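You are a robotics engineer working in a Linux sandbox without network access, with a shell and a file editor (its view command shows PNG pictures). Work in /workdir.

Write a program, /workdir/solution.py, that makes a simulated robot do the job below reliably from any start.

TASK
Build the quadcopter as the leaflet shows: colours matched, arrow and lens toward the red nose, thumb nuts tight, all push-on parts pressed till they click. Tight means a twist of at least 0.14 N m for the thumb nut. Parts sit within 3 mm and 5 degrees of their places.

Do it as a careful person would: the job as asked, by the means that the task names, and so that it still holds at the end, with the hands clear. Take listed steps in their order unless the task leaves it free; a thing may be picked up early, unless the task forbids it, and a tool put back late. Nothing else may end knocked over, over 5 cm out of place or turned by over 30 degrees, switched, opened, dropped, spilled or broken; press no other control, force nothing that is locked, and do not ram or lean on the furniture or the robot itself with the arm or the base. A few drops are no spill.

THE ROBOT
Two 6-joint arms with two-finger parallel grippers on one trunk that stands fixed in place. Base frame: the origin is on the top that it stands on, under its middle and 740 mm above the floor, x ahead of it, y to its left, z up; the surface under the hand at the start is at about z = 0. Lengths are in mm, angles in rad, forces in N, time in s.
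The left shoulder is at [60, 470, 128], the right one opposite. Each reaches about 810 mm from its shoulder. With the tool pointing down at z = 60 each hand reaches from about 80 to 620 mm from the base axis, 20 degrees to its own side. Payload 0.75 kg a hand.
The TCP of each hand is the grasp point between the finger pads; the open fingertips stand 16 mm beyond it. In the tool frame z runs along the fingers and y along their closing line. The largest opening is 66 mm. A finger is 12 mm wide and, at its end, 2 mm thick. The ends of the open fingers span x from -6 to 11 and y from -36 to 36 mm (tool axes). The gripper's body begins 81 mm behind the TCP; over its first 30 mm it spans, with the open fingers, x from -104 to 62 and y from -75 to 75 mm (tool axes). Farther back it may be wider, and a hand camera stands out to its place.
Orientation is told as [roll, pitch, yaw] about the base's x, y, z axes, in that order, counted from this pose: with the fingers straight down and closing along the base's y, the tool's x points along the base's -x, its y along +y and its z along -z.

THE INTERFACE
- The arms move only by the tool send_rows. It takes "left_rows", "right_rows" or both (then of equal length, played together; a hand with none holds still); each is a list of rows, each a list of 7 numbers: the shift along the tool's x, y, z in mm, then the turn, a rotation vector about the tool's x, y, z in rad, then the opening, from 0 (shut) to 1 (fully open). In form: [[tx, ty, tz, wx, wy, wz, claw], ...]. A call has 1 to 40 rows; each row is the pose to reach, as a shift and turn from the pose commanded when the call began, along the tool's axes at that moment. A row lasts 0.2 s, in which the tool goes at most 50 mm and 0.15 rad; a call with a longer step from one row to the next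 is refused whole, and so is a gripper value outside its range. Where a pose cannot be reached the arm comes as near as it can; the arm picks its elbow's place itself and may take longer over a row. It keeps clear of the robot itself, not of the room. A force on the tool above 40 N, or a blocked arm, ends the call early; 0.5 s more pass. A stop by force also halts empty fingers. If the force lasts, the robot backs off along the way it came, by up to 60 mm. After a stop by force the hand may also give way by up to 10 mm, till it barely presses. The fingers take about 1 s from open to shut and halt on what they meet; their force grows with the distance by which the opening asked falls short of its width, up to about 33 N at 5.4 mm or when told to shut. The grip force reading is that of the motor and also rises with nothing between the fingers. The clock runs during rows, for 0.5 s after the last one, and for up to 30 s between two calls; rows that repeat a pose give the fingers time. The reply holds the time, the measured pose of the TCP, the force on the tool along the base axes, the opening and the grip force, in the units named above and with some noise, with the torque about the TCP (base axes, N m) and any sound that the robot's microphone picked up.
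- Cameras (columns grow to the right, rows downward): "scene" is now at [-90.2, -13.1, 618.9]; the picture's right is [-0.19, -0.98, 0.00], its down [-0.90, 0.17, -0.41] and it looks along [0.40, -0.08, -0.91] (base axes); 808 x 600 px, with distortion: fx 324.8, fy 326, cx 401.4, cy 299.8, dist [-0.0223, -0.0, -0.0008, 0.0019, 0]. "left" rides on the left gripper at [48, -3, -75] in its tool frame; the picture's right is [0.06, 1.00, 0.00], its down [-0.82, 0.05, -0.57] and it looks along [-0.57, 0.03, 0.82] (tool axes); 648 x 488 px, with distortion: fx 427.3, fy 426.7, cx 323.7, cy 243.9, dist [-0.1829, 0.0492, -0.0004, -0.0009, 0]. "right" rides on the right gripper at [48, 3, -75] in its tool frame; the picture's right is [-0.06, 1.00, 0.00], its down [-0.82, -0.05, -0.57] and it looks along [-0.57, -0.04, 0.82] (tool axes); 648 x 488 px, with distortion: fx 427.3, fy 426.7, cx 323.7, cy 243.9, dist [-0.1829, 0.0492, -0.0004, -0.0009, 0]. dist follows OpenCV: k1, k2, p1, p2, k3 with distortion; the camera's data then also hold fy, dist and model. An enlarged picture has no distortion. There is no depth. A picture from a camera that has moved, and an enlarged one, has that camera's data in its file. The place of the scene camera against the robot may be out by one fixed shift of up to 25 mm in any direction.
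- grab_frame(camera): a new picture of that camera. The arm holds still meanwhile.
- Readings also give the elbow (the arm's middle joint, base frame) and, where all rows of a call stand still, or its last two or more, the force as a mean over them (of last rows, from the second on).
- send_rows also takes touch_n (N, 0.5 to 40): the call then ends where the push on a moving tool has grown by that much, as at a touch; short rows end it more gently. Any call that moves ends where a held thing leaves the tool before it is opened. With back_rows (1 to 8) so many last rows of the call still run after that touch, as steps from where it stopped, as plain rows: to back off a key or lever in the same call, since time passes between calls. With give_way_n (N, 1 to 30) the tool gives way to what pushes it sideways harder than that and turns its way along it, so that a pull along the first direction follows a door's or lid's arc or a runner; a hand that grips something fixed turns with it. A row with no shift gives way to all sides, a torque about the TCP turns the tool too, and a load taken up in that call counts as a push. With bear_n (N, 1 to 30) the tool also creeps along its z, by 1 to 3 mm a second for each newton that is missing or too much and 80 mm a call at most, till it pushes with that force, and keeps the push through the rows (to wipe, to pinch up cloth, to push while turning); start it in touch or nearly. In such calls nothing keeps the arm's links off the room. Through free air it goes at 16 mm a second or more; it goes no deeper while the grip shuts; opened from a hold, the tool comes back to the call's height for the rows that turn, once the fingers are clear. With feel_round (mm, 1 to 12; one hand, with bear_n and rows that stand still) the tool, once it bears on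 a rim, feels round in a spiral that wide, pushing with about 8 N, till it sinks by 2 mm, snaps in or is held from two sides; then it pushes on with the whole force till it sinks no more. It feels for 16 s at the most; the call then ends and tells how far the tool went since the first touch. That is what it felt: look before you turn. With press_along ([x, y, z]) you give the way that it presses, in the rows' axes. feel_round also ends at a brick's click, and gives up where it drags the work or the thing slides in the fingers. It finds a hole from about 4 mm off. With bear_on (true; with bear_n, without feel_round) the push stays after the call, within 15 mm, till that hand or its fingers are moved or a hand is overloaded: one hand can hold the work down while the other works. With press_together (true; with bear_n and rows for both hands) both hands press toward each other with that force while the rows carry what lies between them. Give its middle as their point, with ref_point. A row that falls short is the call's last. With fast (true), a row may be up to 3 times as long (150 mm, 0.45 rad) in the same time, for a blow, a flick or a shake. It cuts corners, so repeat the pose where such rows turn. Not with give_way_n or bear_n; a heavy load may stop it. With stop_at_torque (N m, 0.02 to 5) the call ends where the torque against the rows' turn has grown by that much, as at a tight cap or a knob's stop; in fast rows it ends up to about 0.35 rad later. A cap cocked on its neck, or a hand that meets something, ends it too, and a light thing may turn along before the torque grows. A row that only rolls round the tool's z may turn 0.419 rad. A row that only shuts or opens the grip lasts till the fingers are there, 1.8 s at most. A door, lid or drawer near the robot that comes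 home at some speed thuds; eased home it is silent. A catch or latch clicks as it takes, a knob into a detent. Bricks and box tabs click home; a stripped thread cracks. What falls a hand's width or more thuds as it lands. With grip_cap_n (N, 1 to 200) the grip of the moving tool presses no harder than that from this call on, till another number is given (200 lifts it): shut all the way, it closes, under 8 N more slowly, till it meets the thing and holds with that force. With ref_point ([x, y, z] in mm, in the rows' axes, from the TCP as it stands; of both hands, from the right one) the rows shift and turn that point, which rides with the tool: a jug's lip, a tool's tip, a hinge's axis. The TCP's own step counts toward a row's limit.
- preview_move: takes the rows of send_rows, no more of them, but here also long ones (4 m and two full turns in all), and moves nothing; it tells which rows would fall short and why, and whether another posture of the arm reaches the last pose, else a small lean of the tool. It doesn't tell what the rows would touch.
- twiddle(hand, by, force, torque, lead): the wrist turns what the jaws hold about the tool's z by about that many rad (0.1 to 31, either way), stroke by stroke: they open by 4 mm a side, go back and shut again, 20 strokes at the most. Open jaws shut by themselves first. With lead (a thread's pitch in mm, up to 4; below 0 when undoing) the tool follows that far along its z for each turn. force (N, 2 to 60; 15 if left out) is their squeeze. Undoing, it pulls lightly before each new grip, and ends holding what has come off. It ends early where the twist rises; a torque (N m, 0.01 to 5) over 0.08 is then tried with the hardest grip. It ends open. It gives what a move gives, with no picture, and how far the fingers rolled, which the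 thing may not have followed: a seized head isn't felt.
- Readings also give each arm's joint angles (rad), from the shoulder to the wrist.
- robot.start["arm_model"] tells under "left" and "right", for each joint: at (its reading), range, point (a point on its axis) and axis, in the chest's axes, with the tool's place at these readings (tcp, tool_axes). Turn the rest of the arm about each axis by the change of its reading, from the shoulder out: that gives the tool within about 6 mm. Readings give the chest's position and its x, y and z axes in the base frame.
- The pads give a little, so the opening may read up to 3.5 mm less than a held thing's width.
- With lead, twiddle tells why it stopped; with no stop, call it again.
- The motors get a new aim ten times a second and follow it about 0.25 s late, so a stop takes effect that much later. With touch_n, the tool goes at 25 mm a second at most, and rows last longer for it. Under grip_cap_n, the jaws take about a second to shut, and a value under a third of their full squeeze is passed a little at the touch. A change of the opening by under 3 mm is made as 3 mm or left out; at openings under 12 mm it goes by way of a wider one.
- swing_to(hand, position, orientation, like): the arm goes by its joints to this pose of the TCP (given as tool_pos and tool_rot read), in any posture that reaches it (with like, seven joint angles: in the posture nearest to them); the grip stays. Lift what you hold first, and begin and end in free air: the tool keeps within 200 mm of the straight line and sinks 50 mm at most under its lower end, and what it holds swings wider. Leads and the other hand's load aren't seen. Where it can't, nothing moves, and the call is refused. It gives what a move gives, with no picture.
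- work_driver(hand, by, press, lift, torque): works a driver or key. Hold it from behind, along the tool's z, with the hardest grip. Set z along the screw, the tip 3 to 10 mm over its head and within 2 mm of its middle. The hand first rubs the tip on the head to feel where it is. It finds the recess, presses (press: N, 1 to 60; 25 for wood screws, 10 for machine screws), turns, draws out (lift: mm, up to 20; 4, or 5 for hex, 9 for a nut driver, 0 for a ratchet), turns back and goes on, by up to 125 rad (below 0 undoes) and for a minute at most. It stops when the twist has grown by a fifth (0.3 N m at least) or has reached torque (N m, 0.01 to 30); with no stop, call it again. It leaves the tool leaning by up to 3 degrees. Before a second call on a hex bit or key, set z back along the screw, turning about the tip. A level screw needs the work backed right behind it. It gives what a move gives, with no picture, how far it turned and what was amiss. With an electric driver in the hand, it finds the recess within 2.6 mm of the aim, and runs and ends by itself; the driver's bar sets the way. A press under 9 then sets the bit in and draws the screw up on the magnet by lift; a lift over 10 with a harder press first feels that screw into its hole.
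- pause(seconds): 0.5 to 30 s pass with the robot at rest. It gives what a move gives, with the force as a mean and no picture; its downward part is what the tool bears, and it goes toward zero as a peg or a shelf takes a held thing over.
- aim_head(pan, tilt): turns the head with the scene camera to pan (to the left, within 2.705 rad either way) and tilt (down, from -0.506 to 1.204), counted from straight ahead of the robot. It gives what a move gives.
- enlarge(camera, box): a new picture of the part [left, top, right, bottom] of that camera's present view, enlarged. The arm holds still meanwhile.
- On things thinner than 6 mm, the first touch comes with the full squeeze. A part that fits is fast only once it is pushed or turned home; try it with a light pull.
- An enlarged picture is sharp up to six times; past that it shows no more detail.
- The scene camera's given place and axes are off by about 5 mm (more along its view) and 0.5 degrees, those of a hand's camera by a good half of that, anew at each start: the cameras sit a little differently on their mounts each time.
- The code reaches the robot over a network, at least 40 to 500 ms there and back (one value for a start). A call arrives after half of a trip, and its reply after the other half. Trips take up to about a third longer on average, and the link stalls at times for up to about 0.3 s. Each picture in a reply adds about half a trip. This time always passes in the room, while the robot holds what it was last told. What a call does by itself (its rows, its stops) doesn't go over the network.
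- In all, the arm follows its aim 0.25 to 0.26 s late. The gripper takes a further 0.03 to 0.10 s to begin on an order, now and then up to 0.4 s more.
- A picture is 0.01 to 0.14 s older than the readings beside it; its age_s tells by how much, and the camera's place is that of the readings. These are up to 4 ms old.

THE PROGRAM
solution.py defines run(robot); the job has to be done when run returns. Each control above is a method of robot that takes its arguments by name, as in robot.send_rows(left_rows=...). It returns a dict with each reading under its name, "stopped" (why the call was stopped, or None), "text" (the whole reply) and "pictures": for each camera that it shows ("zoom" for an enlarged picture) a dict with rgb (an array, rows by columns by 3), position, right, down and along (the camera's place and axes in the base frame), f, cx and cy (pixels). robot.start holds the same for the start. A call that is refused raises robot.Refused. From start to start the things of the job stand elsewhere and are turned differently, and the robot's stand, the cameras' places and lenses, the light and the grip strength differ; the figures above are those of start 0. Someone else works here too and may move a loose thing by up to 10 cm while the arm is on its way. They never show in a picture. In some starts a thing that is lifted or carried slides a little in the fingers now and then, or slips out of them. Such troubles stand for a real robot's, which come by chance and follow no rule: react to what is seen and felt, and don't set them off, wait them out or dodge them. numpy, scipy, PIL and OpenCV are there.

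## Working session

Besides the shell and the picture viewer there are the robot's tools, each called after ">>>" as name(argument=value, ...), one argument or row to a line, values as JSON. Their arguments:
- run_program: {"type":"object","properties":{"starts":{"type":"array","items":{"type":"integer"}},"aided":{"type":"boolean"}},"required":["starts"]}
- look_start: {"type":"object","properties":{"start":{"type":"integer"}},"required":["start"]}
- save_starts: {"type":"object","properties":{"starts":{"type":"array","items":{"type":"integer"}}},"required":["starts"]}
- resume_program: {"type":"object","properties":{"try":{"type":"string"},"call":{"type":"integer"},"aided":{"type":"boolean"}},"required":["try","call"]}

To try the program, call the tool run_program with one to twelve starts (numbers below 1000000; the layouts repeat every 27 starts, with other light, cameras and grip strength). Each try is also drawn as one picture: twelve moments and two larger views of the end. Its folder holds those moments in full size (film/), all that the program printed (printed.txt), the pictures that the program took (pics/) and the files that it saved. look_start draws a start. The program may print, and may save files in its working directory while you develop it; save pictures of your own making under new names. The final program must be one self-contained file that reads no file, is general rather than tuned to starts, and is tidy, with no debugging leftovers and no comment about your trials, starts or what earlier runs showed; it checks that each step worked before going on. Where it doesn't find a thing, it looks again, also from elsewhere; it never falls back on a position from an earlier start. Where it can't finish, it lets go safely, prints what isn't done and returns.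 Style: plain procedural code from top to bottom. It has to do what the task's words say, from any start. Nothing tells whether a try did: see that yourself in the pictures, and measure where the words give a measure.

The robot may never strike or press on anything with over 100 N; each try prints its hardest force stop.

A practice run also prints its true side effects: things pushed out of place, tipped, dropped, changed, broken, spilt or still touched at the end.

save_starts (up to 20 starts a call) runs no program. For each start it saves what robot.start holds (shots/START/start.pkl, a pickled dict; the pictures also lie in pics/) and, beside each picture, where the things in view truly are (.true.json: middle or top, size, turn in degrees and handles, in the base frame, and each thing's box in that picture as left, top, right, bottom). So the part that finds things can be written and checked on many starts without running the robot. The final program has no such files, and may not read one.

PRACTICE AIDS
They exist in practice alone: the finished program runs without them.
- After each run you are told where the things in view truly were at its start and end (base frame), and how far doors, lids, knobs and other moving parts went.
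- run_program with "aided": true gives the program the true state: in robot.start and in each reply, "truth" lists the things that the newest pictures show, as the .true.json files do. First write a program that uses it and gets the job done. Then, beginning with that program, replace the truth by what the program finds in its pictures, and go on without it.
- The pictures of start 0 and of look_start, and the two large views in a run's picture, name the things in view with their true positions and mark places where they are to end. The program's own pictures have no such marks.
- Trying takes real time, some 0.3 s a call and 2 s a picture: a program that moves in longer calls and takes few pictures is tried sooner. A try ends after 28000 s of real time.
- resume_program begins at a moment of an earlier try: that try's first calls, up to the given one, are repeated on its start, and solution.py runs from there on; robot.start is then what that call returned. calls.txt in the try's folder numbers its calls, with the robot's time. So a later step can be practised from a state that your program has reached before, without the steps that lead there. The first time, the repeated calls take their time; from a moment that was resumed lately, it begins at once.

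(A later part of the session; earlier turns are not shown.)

```bash
cd /workdir/dev && sed -n 860,1260p src.py
```

```text
    for score, pose in sightings(shot, part):
        if score > 0.3:
            pose, quality, _, information = fit(shot["pics"][:1], shot["camera"], part["solids"], pose,
                                                [15, 15, 15, 0.08, 0.08, 0.2], [(shot["jaws"], shot["tool"])], (10, 5, 3))
            if score * quality > (0.33 if part["kind"] == "nut" else 0.24):
                found.append((score * quality, inv(shot["camera"]) @ pose, information))
    return sorted(found, key=lambda sighting: -sighting[0])


def take_stock(w, shot):
    """Enters all that a picture shows of the loose parts into the map, the largest first."""
    loose = sorted((part for part in w["parts"] if part["place"] == "table" and not part.get("built")),
                   key=lambda part: -part["radius"])
    matched = []
    if w["body"].get("built"):
        blot_out(shot, w["body"])
    samples = [part for k, part in enumerate(loose) if not any(alike(part, other) for other in loose[:k])]
    for sample in chain(samples, (part for part in loose if part["pose"] is None and w["surveyed"])):
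        for merit, seen, information in likely_sightings(shot, sample):
            pose = shot["camera"] @ seen
            twins = [part for part in loose if alike(part, sample) and not any(part is other for other in matched)]
            if not twins or part_of_another(sample, pose, lying(w)):
                continue
            part = min(twins, key=lambda twin: np.inf if twin["pose"] is None else norm(twin["pose"][:2, 3] - pose[:2, 3]))
            if part["pose"] is None or not learn(w, shot, part, nearest_look(part, pose, part["pose"]), information):
                if part["pose"] is None or norm(middle_of(part) - apply(pose, part["middle"])) > 18:
                    part = min(twins, key=lambda twin: twin["merit"])
                if merit < part["merit"]:
                    continue
                put_on_map(w, part, pose)
                learn(w, shot, part, pose, information)
            part["merit"] = max(part["merit"], merit)
            matched.append(part)
            blot_out(shot, part)
    for part in lying(w):
        if part_of_another(part, part["pose"], matched) and not part.get("built"):
            part.update(pose=None, merit=0.0)


def new_world(robot):
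    """All that is known at the start."""
    parts = [new_part(kind, colour) for kind, colour, count in KIT for _ in range(count)]
    for k, part in enumerate(parts):
        part["slot"] = 52 + 6 * k + np.arange(6)
    w = dict(robot=robot, reply=robot.start, parts=parts, body=parts[0], error=np.tile(ERROR_USUAL, 2),
             cov=np.diag(np.r_[ERROR_SPREAD, ERROR_SPREAD, np.zeros(6 * len(parts))] ** 2))
    w["body"]["bare"] = w["body"]["solids"]
    w["aim"] = {hand: tool_reading(w, hand) for hand in HANDS}
    w["looked"] = {hand: joint_reading(w, hand) for hand in HANDS}
    w["mount"] = {hand: find_mount(w, hand, robot.start["pictures"][hand])[0] for hand in HANDS}
    w["lens"] = {hand: picture(robot.start["pictures"][hand]) for hand in HANDS}
    w["claw"], w["held"] = dict.fromkeys(HANDS, 1.0), dict.fromkeys(HANDS)
    w.update(surveyed=False, site=None, snaps=0)
    w["free"] = np.zeros(LEAFLET_GRID.shape[:2], np.uint8)
    return w


# ---------------------------------------------------------------- moving

FULL_OPENING, TRAVEL_HEIGHT = 66.0, 150.0
JOINT_STIFFNESS = np.array([43.0, 265.0, 227.0, 10.4, 150.0, 10.4])
TIP = np.array([3.5, 0.0, 16.0])


class Setback(Exception):
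    """A step did not go as it should."""


def play(hand, joints):
    """By how much each joint trails its command: the middle and half the width of its friction band."""
    load = weight_levers(hand, joints)[1]
    return np.array([0, 10 - 5 * load, 2, 0, -5, 0]) / 1000, np.array([1.6, 4 + 1.65 * abs(load), 6, 3, 3.5, 1.6]) / 1000


def trailing(hand, joints, aims):
    """What the joints will read after these commands."""
    for aim in aims:
        wanted = joints_for(hand, aim)
        middle, half = play(hand, wanted)
        joints = np.clip(joints, wanted - middle - half, wanted - middle + half)
    return joints


def take_reply(w, hand, reply, reset):
    """Keeps a reply; reset tells that the robot has set its command to where the hand is."""
    w["reply"] = reply
    w["snaps"] += reply["text"].count("snap") - reply["text"].count("pop")
    if reset:
        joints = joint_reading(w, hand)
        w["aim"][hand] = links(hand, joints + play(hand, joints)[0])[6]
    return reply


def send(w, hand, aims, opening=None, free=True, **options):
    """Sends the commanded poses as rows and tells whether they all ran; free: nothing should be in the way."""
    if opening is not None:
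        w["claw"][hand] = float(np.clip(opening / FULL_OPENING, 0, 1))
    expected, back = trailing(hand, joint_reading(w, hand), aims), inv(w["aim"][hand])
    rows = [[*(back @ aim)[:3, 3].tolist(), *turn_of(back @ aim).tolist(), w["claw"][hand]] for aim in aims]
    reply = w["robot"].send_rows(**{hand + "_rows": rows}, **options)
    cut = bool(reply["stopped"]) or "out of reach" in reply["text"]
    w["aim"][hand] = aims[-1]
    take_reply(w, hand, reply, cut)
    if free and not cut:
        off = joint_reading(w, hand) - expected
        trust = 0.9 if norm(gap(inv(back), aims[-1])[:3]) > 20 else 0.5 / max(1, norm(jacobian(hand, expected)[:3] @ off) / 2.5)
        w["aim"][hand] = links(hand, joints_for(hand, aims[-1]) + trust * off)[6]
    dbg_reply(w, hand, reply, expected)  #D
    if w["held"][hand] and w["claw"][hand] == 0 and ("left the tool" in reply["text"] or reply[hand + "_opening"] < 3):
        raise Setback(f"the {name_of(w['held'][hand])} slipped out of the fingers")
    return not cut


def set_jaws(w, hand, opening, **options):
    return send(w, hand, [w["aim"][hand]] * 2, opening, free=False, **options)


def leg(hand, start, end, straight):
    """Poses after start up to end, a row's step apart: along a straight line, or else joint by joint."""
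    first, last, step = joints_for(hand, start), joints_for(hand, end), gap(start, end)
    for count in range(1, 200):
        poses = [nudged(start, step * t) if straight else links(hand, first + (last - first) * t)[6]
                 for t in np.linspace(0, 1, count + 1)]
        steps = np.array([gap(a, b) for a, b in zip(poses, poses[1:])])
        if norm(steps[:, :3], axis=1).max() < 42 and norm(steps[:, 3:], axis=1).max() < 0.13:
            break
    return poses[1:]


def follow(w, hand, aims, opening=None):
    for first in range(0, len(aims), 20):
        batch = aims[first:first + 20]
        if not send(w, hand, batch + batch[-1:], opening):
            raise Setback(f"the {hand} arm's move was cut short")


def attainable(hand, tool, near, margin=0.06):
    """The pose with its joints held within their ranges, coming from a pose near it."""
    beside = joints_for(hand, near)
    return links(hand, np.clip(beside + wrapped(joints_for(hand, tool) - beside), JOINT_LOW + margin, JOINT_HIGH - margin))[6]


def aim_to_reach(w, hand, goal, joints):
    """The command that brings the joints from these readings to the tool's goal."""
    wanted = joints_for(hand, attainable(hand, reading_for(w, hand, goal), links(hand, joints)[6], 0.03))
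    middle, half = play(hand, wanted)
    return links(hand, wanted + middle + half * np.clip((wanted - joints) / 0.002, -1, 1))[6]


def move_to(w, hand, goal, opening=None):
    """A short straight move to a true pose of the tool."""
    follow(w, hand, leg(hand, w["aim"][hand], aim_to_reach(w, hand, goal, joint_reading(w, hand)), True), opening)


def shifts_to(w, hand, point, places, twist=(0, 0, 0)):
    """Commands that turn the tool by twist and take its point through the places, friction allowed for."""
    wanted, joints, aims = joints_for(hand, nudged(w["aim"][hand], np.r_[0, 0, 0, twist])), joint_reading(w, hand), []
    for place in places:
        tool, (middle, half) = true_tool(w, hand, joints), play(hand, wanted)
        slopes = lever(tool[:3, :3] @ point) @ jacobian(hand, joints)
        to_joints, way, step, tries = inv(slopes)[:, :3], place - apply(tool, point), np.zeros(3), []
        for _ in range(150):
            lag = wanted + to_joints @ step - middle - joints
            left = way - slopes[:3] @ (lag - np.clip(lag, -half, half))
            tries.append((norm(left), step))
            step = step + 0.3 * left
        step = min(tries, key=lambda tried: tried[0])[1]
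        wanted = wanted + to_joints @ step / max(1, norm(step) / 40, np.abs(to_joints @ step).max() / 0.15)
        aims.append(links(hand, wanted)[6])
        joints = trailing(hand, joints, aims[-1:])
    return aims


def step_to(w, hand, point, place, free=True, twist=(0, 0, 0)):
    """One small step of the tool's point toward a place; gives what is left of the way."""
    if not send(w, hand, shifts_to(w, hand, point, [place], twist) * 2, free=free):
        raise Setback(f"the {hand} hand met something")
    return place - apply(true_tool(w, hand), point)


def steer(w, hand, point, goal, tolerance, stride=4.0):
    """Brings the tool to the goal in strides, and then its point sideways to within the tolerance."""
    start, place = apply(true_tool(w, hand), point), apply(goal, point)
    count, held_up = int(np.ceil(norm(place - start) / stride + 0.01)), 0
    for k in range(1, count + 8):
        twist = gap(true_tool(w, hand), goal)[3:]
        twist *= min(1, 0.06 / max(norm(twist), 1e-6)) * (norm(twist) > 0.007 and k <= count + 2)
        share = np.minimum(k / count * np.array([1.5, 1.5, 1]), 1)
        miss = step_to(w, hand, point, start + (place - start) * share, twist=twist)
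        note('   miss', miss)  #D
        held_up = held_up + 1 if miss[2] < -2.2 and w["reply"][hand + "_wrist_force"][2] > 4 else 0
        if held_up > 2 or miss[2] < -7 and held_up or miss[2] < -12:
            raise Setback(f"the {hand} hand is held up")
        if k >= count and norm(miss * (1, 1, 0.4)) < tolerance * (1 + 0.1 * (k - count)):
            break
    return miss


def sink(w, hand, point, way, stride=2.0):
    """Moves the tool's point by way without correcting, so that what it meets can guide it."""
    start = apply(true_tool(w, hand), point)
    shares = np.linspace(0, 1, int(np.clip(norm(way) / stride, 1, 30)) + 2)[1:]
    aims = shifts_to(w, hand, point, start + shares[:, None] * way)
    return send(w, hand, aims + aims[-1:], free=False)


def pressing(w, hand, point, force):
    """The command under which the tool, held up at its point where it is, presses down with this force."""
    joints = joint_reading(w, hand)
    levers = -(lever(tool_reading(w, hand)[:3, :3] @ point) @ jacobian(hand, joints))[2] / 1000
    middle, half = play(hand, joints)
    return links(hand, joints + middle + levers * force / JOINT_STIFFNESS + half * np.clip(levers * force, -1, 1))[6]


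def press(w, hand, point, force):
    """Goes over gently to pressing straight down with the force; none lets go of the push."""
    start, step = w["aim"][hand], gap(w["aim"][hand], pressing(w, hand, point, force))
    aims = [nudged(start, step * share) for share in np.linspace(0, 1, int(norm(step[:3]) / 4) + 3)[1:]]
    return send(w, hand, aims + aims[-1:] * 2, free=False)


def wrist_of(hand, tool):
    return tool[:3, 3] - WRIST_TO_TCP * tool[:3, 2] - SHOULDER[hand]


def within_reach(hand, tool, span=596.0):
    """The tool drawn toward the shoulder as far as the arm's length demands."""
    wrist = wrist_of(hand, tool)
    excess = norm(wrist[:2]) - np.sqrt(span ** 2 - wrist[2] ** 2)
    return shift(-max(excess, 0) * level(wrist)) @ tool


def lifted(hand, tool):
    return attainable(hand, within_reach(hand, shift(0, 0, max(TRAVEL_HEIGHT - tool[2, 3], 0)) @ tool), tool)


def in_the_clear(hand, tool):
    """The nearest pose where the hand can swing and roll clear of the pole, the leaflet and its own base."""
    x, y, _ = wrist_of(hand, tool)
    waist, reach = np.arctan2(y, x), np.hypot(x, y)
    around = shift(SHOULDER[hand])
    return attainable(hand, around @ turn(0, 0, np.clip(waist, -1.2, 1.2)) @ shift(np.clip(reach, 240, 420) - reach)
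                      @ turn(0, 0, -waist) @ inv(around) @ tool, tool)


def travel(w, hand, goal, opening=None):
    """Takes the tool up, across and down to a true pose."""
    start, end = w["aim"][hand], reading_for(w, hand, goal)
    stops = [start, lifted(hand, start), lifted(hand, end)]
    if norm(gap(start, end) * (1, 1, 0, 200, 200, 200)) > 90:
        stops[2:2] = [in_the_clear(hand, stop) for stop in stops[1:]]
    aims = [aim for k, (a, b) in enumerate(zip(stops, stops[1:])) if norm(a - b) > 0.01 for aim in leg(hand, a, b, k == 0)]
    last = aim_to_reach(w, hand, goal, joints_for(hand, stops[-1]))
    follow(w, hand, aims + leg(hand, stops[-1], last, True), opening)


def station(hand, inward, reach, height, tilt=0.0, roll=0.0):
    """A pose by the waist's turn toward the middle, the distance from the shoulder and the lean outward."""
    side = 1 if hand == "right" else -1
    return (shift(*SHOULDER[hand][:2]) @ turn(0, 0, side * inward) @ shift(reach, 0, height) @ turn(0, -tilt, 0)
            @ FINGERS_DOWN @ turn(0, 0, -side * roll))


def bend_elbow(w, hand):
    """Draws in an arm that is stretched so far that rows could fold its elbow the wrong way."""
    if w["reply"][hand + "_joint angles"][3] < 0.45:
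        goal = station(hand, 0.6, 330, 260)
        waist, shoulder, elbow, _, wrist, _ = joints_for(hand, goal).tolist()
        take_reply(w, hand, w["robot"].swing_to(hand=hand, position=goal[:3, 3].tolist(), orientation=[0.0, 0.0, waist],
                                                like=[-waist, shoulder, 0.0, elbow, 0.0, wrist, 0.0]), True)
        say('swung', w["reply"][hand + "_joint angles"])  #D


def park(w, hand):
    goal = station(hand, 0, 280, 260)
    if tool_reading(w, hand)[2, 3] > 230 and norm(tool_reading(w, hand)[:3, 3] - goal[:3, 3]) > 50:
        follow(w, hand, leg(hand, w["aim"][hand], goal, False))
    elif norm(tool_reading(w, hand)[:3, 3] - goal[:3, 3]) > 50:
        travel(w, hand, goal)


def make_room_for(w, hand):
    park(w, HANDS[1 - HANDS.index(hand)])


# ---------------------------------------------------------------- planning

CELL, CORNER_OF_MAP, MAP_SIZE = 2.0, np.array([-160.0, -840.0]), (840, 500)
LEAFLET_GRID = np.stack(np.meshgrid(np.arange(400, 700, 6.0), np.arange(-360, 361, 6.0), 0.0), -1)[:, :, 0]
LEAFLET_HEIGHT, LEAFLET_LEAN = 270.0, 0.42
POLE, ROOM = (20.0, 0.0), 14.0
# points on the gripper, and how far the robot keeps them from the axis of the arm's base
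FLANKS = [(0, 0, -30), *product((-20, 20), (-80, 80), [-70]), (-104, 0, -81), (-104, 0, -111)]
OFF_BASE = np.array([158, 103, 103, 103, 103, 120, 120])
# how much more a strained posture counts at a seat than on the table
SEAT_CARE = 2.5
# per kind: where the fingertips go (x, z), the width between them, and the turns of the hand that will do
ROUND = np.arange(12) * PI / 6
GRIPS = dict(body=(0, 2, 59.6, (0, PI)), arm=(17.8, 1.5, 18.1, (0, PI)), deck=(4, 4.8, 35.7, (0, PI)),
             nut=(0, 5, 19.6, ROUND), controller=(0, 6.5, 30, ROUND[::3]), canopy=(0, 5, 42, ROUND[::3]),
             battery=(0, 13, 30, (0, PI)), camera=(0, 8, 20, (0, PI)), antenna=(0, 37, 13.7, ROUND),
             propeller=(0, 3, 14.9, (0, PI, 0.35, -0.35, PI + 0.35, PI - 0.35)))
# where a tipped part is pinched (x, z, width), with the fingers closing along its x, its y or its z
ENDWISE = dict(arm=(MOTOR_REACH, 21, 25.9), propeller=(0, 16.5, 14.4), camera=(4.6, 14, 29.2))
SIDEWAYS = dict(nut=(0, 8, 19.6), antenna=(0, 41, 13.7), camera=(0, 11, 20))
FLATWISE = dict(arm=(17.8, 4.5, 9.05))


def note_free_mat(w, shot):
    """Marks the mat that a picture shows at the back of the table; the leaflet stands on the rest."""
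    seen = apply(inv(shot["camera"]), LEAFLET_GRID)
    rays = np.clip(seen[..., :2] / np.maximum(seen[..., 2:], 1), -1.3, 1.3)
    pixels = (to_pixels(shot["pics"][0], rays) / 2).astype(np.float32)
    w["free"] |= cv2.remap(shot["mat"].astype(np.uint8), pixels, None, cv2.INTER_NEAREST)


def cells(points):
    return np.clip(np.round((points[..., :2] - CORNER_OF_MAP) / CELL), 0, np.array(MAP_SIZE[::-1]) - 1).astype(np.int32)


def height_maps(w, *but):
    """The heights of all that stands on the table, widened by a small, a middling and a large margin."""
    heights = np.zeros(MAP_SIZE, np.float32)
    shapes = [apply(part["pose"], s["points"]) for part in lying(w, *but) for s in part["solids"]]
    shapes += [drum(56, 0, 30, *POLE), drum(34, 0, 900, *POLE)]
    shapes += [drum(r, 0, z, *SHOULDER[hand][:2]) for hand in HANDS for r, z in ((104, 25), (70, 200))]
    for points in sorted(shapes, key=lambda points: points[:, 2].max()):
        cv2.fillConvexPoly(heights, cv2.convexHull(cells(points)), float(points[:, 2].max()))
    covered = 1 - cv2.morphologyEx(w["free"], cv2.MORPH_OPEN, np.ones((3, 3)))
    covered = cv2.morphologyEx(covered, cv2.MORPH_OPEN, np.ones((25, 9)))
    covered[:, 36::-1] = np.cumprod(covered[:, 36::-1], 1)
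    covered *= covered[:, [36]]
    col, row = cells(LEAFLET_GRID).transpose(2, 0, 1)
    leaflet = np.zeros_like(heights)
    leaflet[row, col] = np.minimum(np.cumsum(covered, 1) * 6 / LEAFLET_LEAN, LEAFLET_HEIGHT) * covered
    heights = np.maximum(heights, cv2.dilate(leaflet, np.ones((11, 11))))
    return np.array([cv2.dilate(heights, cv2.getStructuringElement(cv2.MORPH_ELLIPSE, (n, n))) for n in (3, 7, 15)])


@cache
def finger_points(opening):
    """Points on the fingers, in the tool's frame."""
    grid = np.mgrid[0:1:4j, 0:1:2j, 0:1:12j].reshape(3, -1).T
    low, high = np.array([(-1, 0, 16), (9.5, 2, 16)]), np.array([(-28, 0, -60), (24, 50, -60)])
    across = np.c_[grid[:, :2], np.zeros(len(grid))]
    tip, root = (ends[0] + across * (ends[1] - ends[0]) for ends in (low, high))
    finger = tip + (root - tip) * grid[:, 2:] ** 1.5 + (0, opening / 2, 0)
    return np.vstack([finger, finger * (1, -1, 1)])


@cache
def hand_points(opening):
    """Points on the fingers, and on the rail, camera block and wrist as they sweep on the approach, in the tool's frame."""
    boxes = [np.mgrid[x0:x1:6j, -y:y:7j, z0:z1:3j].reshape(3, -1).T
             for x0, x1, y, z0, z1 in ((-34, 34, 78, -62, -185), (-104, -34, 26, -70, -195), (34, 62, 24, -70, -175),
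                                       (-35, 35, 35, -160, -305))]
    return np.vstack([finger_points(opening), *boxes])


def strain(hand, tool):
    """What a pose costs the arm: nothing in the middle of its range, infinitely much beyond it."""
    wrist, joints = wrist_of(hand, tool), joints_for(hand, tool)
    room, reach = np.minimum(joints - JOINT_LOW, JOINT_HIGH - joints), norm(wrist[:2])
    to_pole = POLE - SHOULDER[hand][:2]
    past_pole = norm(to_pole - wrist[:2] * np.clip(to_pole @ wrist[:2] / reach ** 2, 0, 1))
    if norm(wrist) > 594 or room.min() < 0.12 or joints[4] < 0.3 or abs(joints[3]) > 2 or reach < 178 or past_pole < 90:
        return np.inf
    off_base = (norm(apply(tool, FLANKS)[:, :2] - SHOULDER[hand][:2], axis=1) - OFF_BASE).min()
    excess = np.array([(norm(wrist) - 520) / 50, (norm(wrist) - 555) / 14, (230 - reach) / 30, (130 - past_pole) / 20,
                       (10 - off_base) / 5])
    return (np.maximum(excess, 0) ** 2).sum() + max(0.4 - room.min(), 0) * 4


def crowding(maps, points):
    """What it costs that the points come near other things."""
    col, row = cells(points).T
    touching, close, near = (maps[:, row, col] > points[:, 2]).any(1)
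    return np.inf if touching or points[:, 2].min() < 0.4 else 3 * close + 0.7 * near


def is_upright(pose):
    return pose[2, 2] > 0.9


def is_endwise(part, hold):
    """Whether the hold pinches the part by its ends or, an arm, by its motor."""
    return part["kind"] in ENDWISE and (abs(hold[0, 1]) > 0.8 or apply(hold, TIP)[0] > MOTOR_REACH - 15)


def is_flatwise(hold):
    return abs(hold[2, 1]) > 0.8


def pinch_of(part, hold):
    """Where this hold pinches the part (x, z), and how wide the part is there."""
    return (FLATWISE if is_flatwise(hold) else ENDWISE if is_endwise(part, hold) else GRIPS)[part["kind"]][:3]


def turning_holds(part, pose, loose):
    """The ways to take a tipped part, leaning so that the opposite lean turns it toward upright; loose ones needn't."""
    down, found = -pose[2, :3], []
```

```bash
cd /workdir/dev && sed -n 1260,1640p src.py
```

```text
    down, found = -pose[2, :3], []
    cants = (0, 0.14, -0.14, 0.28, -0.28) if loose and part["kind"] not in ("camera", "propeller") else (0,)
    for pinches, axis in zip((ENDWISE, SIDEWAYS, FLATWISE), np.eye(3)):
        if part["kind"] not in pinches or abs(down @ axis) > 0.3:
            continue
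        x, z, width = pinches[part["kind"]]
        plumb = np.eye(4)
        plumb[:3, :3] = np.c_[unit(np.cross(axis, down)), axis, unit(down - axis * (down @ axis))]
        for lean, side, yaw, cant in product((0.79, 0.92, 0.66, 0.3, 0.02), (1, -1), (0, PI), cants):
            hold = shift(x, 0, z) @ turn(0, 0, cant) @ plumb @ turn(0, side * lean, 0) @ turn(0, 0, yaw) @ shift(2 * UP - TIP)
            if part["kind"] == "arm" and depth_in(part["solids"], apply(hold, finger_points(width + 8))) > -1.5:
                continue
            if lean > 0.6 and hold[2, 2] < down[2] - 0.15:
                found.append((abs(lean - 0.79) + 10 * abs(cant) + 0.5 * (hold[:3, 0] @ down > 0), hold))
            elif loose and (lean > 0.1 or side > 0):
                found.append((1 + 2 * lean + 10 * abs(cant) + 2 * is_flatwise(hold), hold))
    return found


def holds(part, pose, loose):
    """The ways to take a part: (cost, the tool's pose in the part's frame); loose ones do for carrying only."""
    if not is_upright(pose):
        return turning_holds(part, pose, loose)
    x, z, width, yaws = GRIPS[part["kind"]]
    cants, found = (0, 0.14, -0.14, 0.28, -0.28) if loose else (0,), []
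    leans = (0, 0.17, -0.17, 0.35, -0.35, 0.55, -0.55)[:7 if loose else 1 if part["kind"] == "nut" else 5]
    for yaw, lean, cant in product(yaws, leans, cants):
        rise = 5 * abs(lean) + (width / 2 + 8) * abs(cant)
        height = max(z, 1.5 + rise) if loose else z + rise
        cost = 12 * lean ** 2 + 2 * abs(lean) + 25 * abs(cant) + (part["kind"] == "propeller") * abs(np.sin(yaw))
        if height + (width / 2) * abs(cant) < min(top_of(part), 9 if part["kind"] in ("arm", "deck", "body") else 99) - 1:
            found.append((cost, shift(x, 0, height) @ turn(0, 0, yaw) @ turn(cant, lean, 0) @ FINGERS_DOWN @ shift(-TIP)))
    for yaw, lean in product(ROUND, leans[:5]) if loose and part["kind"] == "arm" else []:
        hold = shift(MOTOR_REACH, 0, 17) @ turn(0, 0, yaw) @ turn(0, lean, 0) @ FINGERS_DOWN @ shift(-TIP)
        found.append((8 + 6 * abs(lean), hold))
    return found


def clear_opening(part, hold):
    return min(pinch_of(part, hold)[2] + 13, FULL_OPENING)


def pose_cost(maps, hand, tool, points, care=1.0):
    cost = care * strain(hand, tool)
    return cost + crowding(maps, apply(tool, points)) if cost < np.inf else cost


def takings(maps, part, pose, loose):
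    """The feasible ways to take a part at this pose: (cost, hand, hold), the cheapest first."""
    ways = []
    for cost, hold in holds(part, pose, loose):
        points = hand_points(clear_opening(part, hold))
        for hand in HANDS:
            tried = sum(np.exp(-2 * norm(gap(hold, failed)[3:])) for other, failed in part["failed"] if other == hand)
            ways.append((cost + 2 * tried ** 2.5 + pose_cost(maps, hand, pose @ hold, points), hand, hold))
    return sorted((way for way in ways if way[0] < np.inf), key=lambda way: way[0])


def carryings(maps, part, ways, goals, care=1.0):
    """Each of these takings with each goal that it can bring the part to: (cost, hand, hold, goal)."""
    plans = [(cost + pose_cost(maps, hand, goal @ hold, hand_points(pinch_of(part, hold)[2] + 5), care), hand, hold, goal)
             for cost, hand, hold in ways for goal in goals]
    return sorted((plan for plan in plans if plan[0] < np.inf), key=lambda plan: plan[0])


def direct_plans(maps, part, pose, goals):
    """The ways to bring a part from this pose straight to one of its seats."""
    return carryings(maps, part, takings(maps, part, pose, False)[:16], goals, SEAT_CARE) if is_upright(pose) else []


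def least_cost(maps, part, goals, hands=HANDS):
    """What it costs at best to put the part on its seat, if it could be held in any way."""
    ways = [(cost, hand, hold) for cost, hold in holds(part, np.eye(4), False) for hand in hands]
    plans = carryings(maps, part, ways, goals[:4], SEAT_CARE)
    return plans[0][0] if plans else np.inf


def seats(kind, corner):
    """The poses in the body's frame that a part of this kind may end in."""
    if kind in TRAYS:
        seat = shift(TRAYS[kind], 0, DECK_TOP)
    elif kind == "deck":
        seat = shift(0, 0, DECK_TOP - 4)
    else:
        x, z = dict(arm=(0, 8), nut=(0, DECK_TOP), propeller=(MOTOR_REACH, 36.2))[kind]
        seat = CORNERS[corner] @ shift(STUD_CIRCLE + x, 0, z)
    yaws = dict(nut=ROUND, antenna=ROUND, propeller=ROUND, canopy=ROUND[::3], battery=(0, PI)).get(kind, (0,))
    return [seat @ turn(0, 0, yaw) for yaw in yaws]


def stretch(hand, places):
    """A rough cost of working at these places."""
    reach = norm(np.asarray(places)[..., :2] - SHOULDER[hand][:2], axis=-1)
    return (np.maximum(reach - 470, 0) / 60) ** 2 + (np.maximum(250 - reach, 0) / 40) ** 2


def footprint(site, points):
    """How far the points on the table lie outside the finished drone at this site."""
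    x, y = np.abs(apply(inv(site), points)[..., :2]).T
    along = np.clip((x + y) / 2, 0, 78)
    return np.minimum(np.hypot(x - along, y - along) - 14, np.hypot(np.maximum(x - 72, 0), y) - 26)


def corners_of(part):
    return apply(part["pose"], np.vstack([s["points"][::3] for s in part["solids"]]))


def apart(part, other):
    return norm(corners_of(part)[:, None, :2] - corners_of(other)[None, :, :2], axis=2).min()


def clearance(site, kind, points, extra):
    """The room between the points and the drone at this site, which may swing round a little as its nuts come tight."""
    margin = 20 + extra * (1 + (kind == "propeller"))
    return np.minimum(footprint(site, points), footprint(site @ turn(0, 0, -0.018 * extra), points)) - margin


def on_site(site, part, extra=0.0):
    return clearance(site, part["kind"], corners_of(part), extra).min() < 0


def site_cost(site):
    """How awkward the drone is to work on there."""
    motors = np.array([apply(site @ corner, (STUD_CIRCLE + MOTOR_REACH, 0, 0)) for corner in CORNERS])
    studs = np.array([apply(site @ corner, (STUD_CIRCLE, 0, 0)) for corner in CORNERS])
    places = np.vstack([motors, studs, apply(site, [(x, 0, 0) for x in set(TRAYS.values())])])
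    near_pole = np.maximum(np.repeat([135, 170, 135], 4) - norm(places[:, :2] - POLE, axis=1), 0) / 15
    either = np.minimum(*(stretch(hand, places) for hand in HANDS))
    return (near_pole ** 2).sum() + either.sum() + 0.25 * sum(stretch(hand, places).sum() for hand in HANDS)


def choose_site(w):
    """The place to build the drone: in reach of both hands and with little to clear away."""
    sites = [w["body"]["pose"]] + [shift(x, y) @ turn(0, 0, yaw) for x in range(190, 261, 14) for y in range(-45, 46, 15)
                                   for yaw in np.arange(24) * PI / 12]
    costs = np.array([site_cost(site) for site in sites]) - 1.5 * (np.arange(len(sites)) == 0)
    return sites[min(np.argsort(costs)[:200],
                     key=lambda k: costs[k] + 1.2 * sum(on_site(sites[k], part, ROOM) for part in lying(w, w["body"])))]


def free_spots(w, maps, part, start, hands, onward):
    """A few roomy spots on the table for one of the hands to lay the part on; onward: each hand's cost at the seat."""
    spots = np.mgrid[110:470:20, -400:401:20, 0:1].reshape(3, -1).T.astype(float)
    col, row = cells(spots).T
    room = cv2.distanceTransform((maps[0] == 0).astype(np.uint8), cv2.DIST_L2, 3)[row, col] * CELL
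    site = w["body"]["pose"] if w["body"].get("built") else w["site"]
    unsure = [norm(spots - other["last"] * (1, 1, 0), axis=1) - other["radius"] for other in w["parts"]
              if other["pose"] is None and other["place"] != "drone"]
    room = np.min([room, clearance(site, part["kind"], spots, ROOM) + 10, *unsure], 0) - min(part["radius"], 60)
    cost = (np.min([stretch(hand, spots) for hand in hands], 0) + np.maximum(35 - room, 0) ** 2 / 200
            + np.min([2 * stretch(hand, spots) + min(onward[hand], 99) for hand in HANDS], 0)
            + norm(spots - start, axis=1) / 600 + np.where(room < 10, np.inf, 0))
    chosen = []
    while len(chosen) < 5 and cost.min() < np.inf:
        chosen.append(spots[cost.argmin()])
        cost[norm(spots - chosen[-1], axis=1) < 50] = np.inf
    return chosen


def layings(part, spot):
    """The part on the spot, turned various ways: resting as it did, or else more upright."""
    rests = [rest for rest in part["rests"] if rest[2, 2] > part["rest"][2, 2] + 0.15] + [part["rest"]]
    return [shift(spot) @ turn(0, 0, yaw) @ rest for rest in rests for yaw in np.arange(8) * PI / 4]


def onward_cost(maps, part, pose, goals):
    """What it will cost to bring a part on from this pose to its seat; for a tipped one, turning it up comes first."""
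    plans = direct_plans(maps, part, pose, goals) if is_upright(pose) else takings(maps, part, pose, False)
    cost = min(plans[0][0], 40) if plans else 40
    return cost if is_upright(part["pose"]) else cost / 4 + 15 * (not is_upright(pose)) + 15 * (pose[2, 2] < -0.5)


def relay_plans(w, maps, part, goals):
    """The ways to lay a part down elsewhere, with what the rest of its way would cost added."""
    ways, plans = takings(maps, part, part["pose"], True), []
    ways = ways[:8] + [way for way in ways[8:] if abs(way[2][2, 2]) < 0.97][:12]
    onward = {hand: least_cost(maps, part, goals, [hand]) for hand in HANDS}
    for spot in free_spots(w, maps, part, part["pose"][:3, 3], {hand for _, hand, _ in ways}, onward) if ways else []:
        for pose in layings(part, spot):
            for cost, *plan in carryings(maps, part, ways, [pose])[:1]:
                plans.append((cost + onward_cost(maps, part, pose, goals), *plan))
    return sorted(plans, key=lambda plan: plan[0])


# ---------------------------------------------------------------- looking for parts

# waist's turn toward the middle, distance from the shoulder, lean outward
LOOKOUTS = [(-0.26, 420, 0.61), (0.44, 420, 0.61), (1.08, 430, 0.61), (1.36, 270, 0.61), (0.61, 260, 0.52), (-0.17, 260, 0.52)]


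def expect_tipping(w, part):
    """From now on this part and its like are also looked for as they may lie after a fall."""
    downs = LAID_OUT.get(part["kind"], [-UP]) + TIPPED.get(part["kind"], [])
    for twin in w["parts"]:
        if alike(twin, part):
            twin["rests"] = [resting(twin["solids"], down) for down in downs]


def lose(part, where):
    """Takes a part off the map, to be looked for from there outward."""
    part.update(place="table", pose=None, merit=0.0, last=where, sought=False)


def find_drone(w, shot):
    """Looks for the partly built drone around its last place."""
    body = w["body"]
    merit, pose, information = best_match(w, shot, body, all_turns(body, body["last"], body["rest"]), 140)
    if merit > 0.14:
        put_on_map(w, body, pose)
        learn(w, shot, body, pose, information)


def look_out(w, hand, goal):
    make_room_for(w, hand)
    if tool_reading(w, hand)[2, 3] < 230:
        park(w, hand)
    follow(w, hand, leg(hand, w["aim"][hand], goal, False), FULL_OPENING)
    shot = take_shot(w, hand)
    if w["body"].get("built") and w["body"]["pose"] is None:
        find_drone(w, shot)
    if not w["body"].get("built") or w["body"]["pose"] is not None:
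        take_stock(w, shot)
    dbg_pic(shot, 'lookout', [(p["solids"], p["pose"]) for p in lying(w)])  #D
    return shot


def lookouts(w, scatter=0.0):
    """The poses from which the free hands overlook the table; scatter varies them."""
    return [(hand, station(hand, inward + 0.08 * a, reach + 25 * b, 330 - 40 * abs(a), tilt, 2.85))
            for hand in HANDS if not w["held"][hand] for inward, reach, tilt in LOOKOUTS
            for a, b in [scatter * np.random.uniform(-1, 1, 2)]]


def survey(w):
    """Maps the whole table."""
    for hand in HANDS:
        bend_elbow(w, hand)
    for hand, goal in lookouts(w):
        note_free_mat(w, look_out(w, hand, goal))
    w["surveyed"] = True
    say('missing', [name_of(p) for p in w["parts"] if p["pose"] is None]); checkpoint(w, 'survey')  #D


def search(w, part):
    """Looks for a part that is not on the map, first near its last place; failing that, it may be on its seat."""
    part["sought"] = True
    for hand, goal in sorted(lookouts(w, 1.0), key=lambda lookout: norm(lookout[1][:2, 3] - part["last"][:2])):
        look_out(w, hand, goal)
        if part["pose"] is not None:
            return
    expect_tipping(w, part)
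    if "ideal" in part and on_seat(w, part["kind"], part["corner"]) is None:
        part.update(place="drone", seat=part["ideal"])
        rebuild_drone(w)
    raise Setback(f"the {name_of(part)} is not to be seen on the table")


def overlook(w, hand, part, tool):
    """A pose drawn back from the tool's at a part, and aside where there is room, so that the camera sees all of it."""
    view = (tool @ w["mount"][hand])[:3, 2]
    too_flat = max(np.arccos(-view[2]) - 1.0, 0)
    steeper = tool @ shift(TIP) @ turn(0, too_flat, 0) @ shift(-TIP)
    back = attainable(hand, within_reach(hand, steeper @ shift(0, 0, -75)), tool, 0.1)
    aside = within_reach(hand, shift(min(0.6 * part["radius"], 50) * level(tool[:3, 0])) @ back, 590)
    return aside if pose_cost(height_maps(w), hand, aside, hand_points(FULL_OPENING)) < 4 else back


def look_at(w, hand, part):
    return take_shot(w, hand, middle_of(part), part["radius"] + 14)


def shows_boss(shot, nut, pose):
    """Whether the ring of a nut's underside is to be seen where this pose has it."""
    boss = [s for s in nut["solids"] if s["colour"] == "boss"]
    return fit(shot["pics"][1:], shot["camera"], boss, pose, [0.3] * 3 + [0.001] * 3, reaches=(6, 4))[1] > 0.3


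def confirm(w, shot, part):
    """Makes sure from nearby that a part lies as the map has it; else corrects the map and gives up the move."""
    where = middle_of(part)
    raised = where[2] > apply(part["rest"], part["middle"])[2] + 2.5
    if len(part["rests"]) > 1 and part["kind"] != "antenna": w["about"] = part; dump(w, shot, 'tipped')  #D
    merit, pose = 1.0, part["pose"]
    if not raised and not part.get("built"):
        matches = [best_match(w, shot, part, all_turns(part, where, rest), 25, part["pose"]) for rest in part["rests"]]
        if part["kind"] == "nut" and len(matches) > 1 and matches[-1][0]:
            del matches[0 if shows_boss(shot, part, matches[-1][1]) else -1]
        merit, pose, information = max(matches, key=lambda match: match[0])
    if merit > 0.15:
        if norm(apply(pose, part["middle"]) - where) > 14 or not turned_alike(part, pose, part["pose"]):
            put_on_map(w, part, pose)
            learn(w, shot, part, pose, information)
            raise Setback(f"the {name_of(part)} lies otherwise than it did")
        if not raised:
            doubt(w, part, [3, 3, 0, 0, 0, 0.05])
        elif w["body"]["pose"] is not None:
            observe(w, shot, w["body"])
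        if observe(w, shot, part, 0 if raised else 15):
            return
        doubt(w, part, [3, 3, 8, 0.12, 0.12, 0.05])
        if not raised and part is not w["body"] and observe(w, shot, part, 15, least=0.55):
            raise Setback(f"the {name_of(part)} leans on something")
    lose(part, where)
    if part is not w["body"]:
        take_stock(w, shot)
    raise Setback(f"the {name_of(part)} is not where it was")


# ---------------------------------------------------------------- handling

def squared(part, grip):
    """The grip as the flat fingers allow it: the gripped faces parallel to them and midway between them."""
    x, z, _ = pinch_of(part, inv(grip))
    across = grip[:3, :3] @ part["across"]
    pinch = apply(grip, (x, 0, z))
    return shift(pinch * (1, 0, 1)) @ turn(np.cross(across, (0, 1, 0))) @ shift(-pinch) @ grip


def fit_grip(w, shot, part, least):
    """Measures how the held part sits in the fingers, also if it has slid or tipped there.

    Against a poor background the grip is left as it was, so long as it shows with the least quality asked.
    """
    others, results = in_the_way(w, shot, part, shot["tool"]), []
    swivel = 0.08 if part["kind"] == "propeller" or is_endwise(part, inv(part["grip"])) else 0.005
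    for slide, tip in product((0, 5, 10), (0, 0.2, -0.2, 0.5, -0.5)):
        spread = [4 if results else 2, 0.3, 4, swivel if abs(part["grip"][2, 2]) < 0.85 else 0.005, 0.12, swivel]
        pose = shot["tool"] @ shift(TIP) @ turn(0, tip, 0) @ shift(slide * UP - TIP) @ squared(part, part["grip"])
        found = fit(shot["pics"][:1], shot["camera"], part["solids"], pose, spread, others, (20, 10, 5), shot["tool"])[0]
        found, quality, count, _ = fit(shot["pics"], shot["camera"], part["solids"], found, spread, others, (8, 4), shot["tool"], pose)
        grip = inv(shot["tool"]) @ found
        change = gap(part["grip"] @ shift(part["middle"]), grip @ shift(part["middle"]))
        unlikely = max(norm(change[:3]) + 25 * norm(change[3:]) - 3, 0)
        results.append((quality * min(1, count / 20) / (1 + 0.025 * unlikely), grip))
        if results[0][0] > 0.45:
            break
    merit, grip = max(results, key=lambda result: result[0])
    say('grip', name_of(part), 'q', merit, len(results), 'change', deg(gap(part["grip"], grip)), 'open', w["reply"][shot["hand"] + "_opening"])  #D
    if len(results) > 1 or norm(gap(part["grip"], grip)[:3]) > 2 or part["kind"] == "battery": dump(w, shot, 'grip')  #D
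    if merit > 0.3:
        part["grip"] = grip
    elif results[0][0] < least:
        raise Setback(f"the {name_of(part)} is not made out in the fingers")


def gripping(w, hand, width):
    return -4.5 < w["reply"][hand + "_opening"] - width < 2.5


def pick(w, hand, part, hold):
    """Takes a part and lifts it."""
    make_room_for(w, hand)
    part["failed"].append((hand, hold))
    if len(part["failed"]) > 2:
        expect_tipping(w, part)
    travel(w, hand, overlook(w, hand, part, part["pose"] @ hold), FULL_OPENING)
    shot = look_at(w, hand, part)
    dbg_pic(shot, 'look1', [(part["solids"], part["pose"])])  #D
    confirm(w, shot, part)
    for other in lying(w, part):
        if norm(middle_of(other) - middle_of(part)) < 130 and in_view(shot, middle_of(other)):
            observe(w, shot, other, 0 if other is w["body"] else 10)
    plain = is_upright(part["pose"]) and not is_endwise(part, hold)
    clear = 8 + min(16 - apply(inv(hold), part["solids"][0]["points"])[:, 2].min(), 22) if plain else 25
    move_to(w, hand, part["pose"] @ hold @ shift(0, 0, -clear - 14), clear_opening(part, hold))
    move_to(w, hand, part["pose"] @ hold @ shift(0, 0, -clear))
    shot = look_at(w, hand, part)
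    dbg_pic(shot, 'look2', [(part["solids"], part["pose"])])  #D
    if not is_upright(part["pose"]): dump(w, shot, 'tipped2')  #D
    if not observe(w, shot, part, least=0.35 if is_upright(part["pose"]) else 0.25):
        confirm(w, shot, part)
    steer(w, hand, TIP, part["pose"] @ hold, 0.9, 5)
    set_jaws(w, hand, 0)
    say('closed', w["reply"][hand + "_opening"], w["reply"][hand + "_grasp_force"], deg(gap(true_tool(w, hand), part["pose"] @ hold)))  #D
    if not gripping(w, hand, pinch_of(part, hold)[2]):
        raise Setback(f"the fingers missed the {name_of(part)}")
    tool = true_tool(w, hand)
    part["across"] = np.round(hold[:3, 1]) if is_flatwise(hold) else level(hold[:3, 1])
    part["grip"] = squared(part, inv(tool) @ part["pose"])
    part.update(pose=None, place="hand")
    w["held"][hand] = part
```

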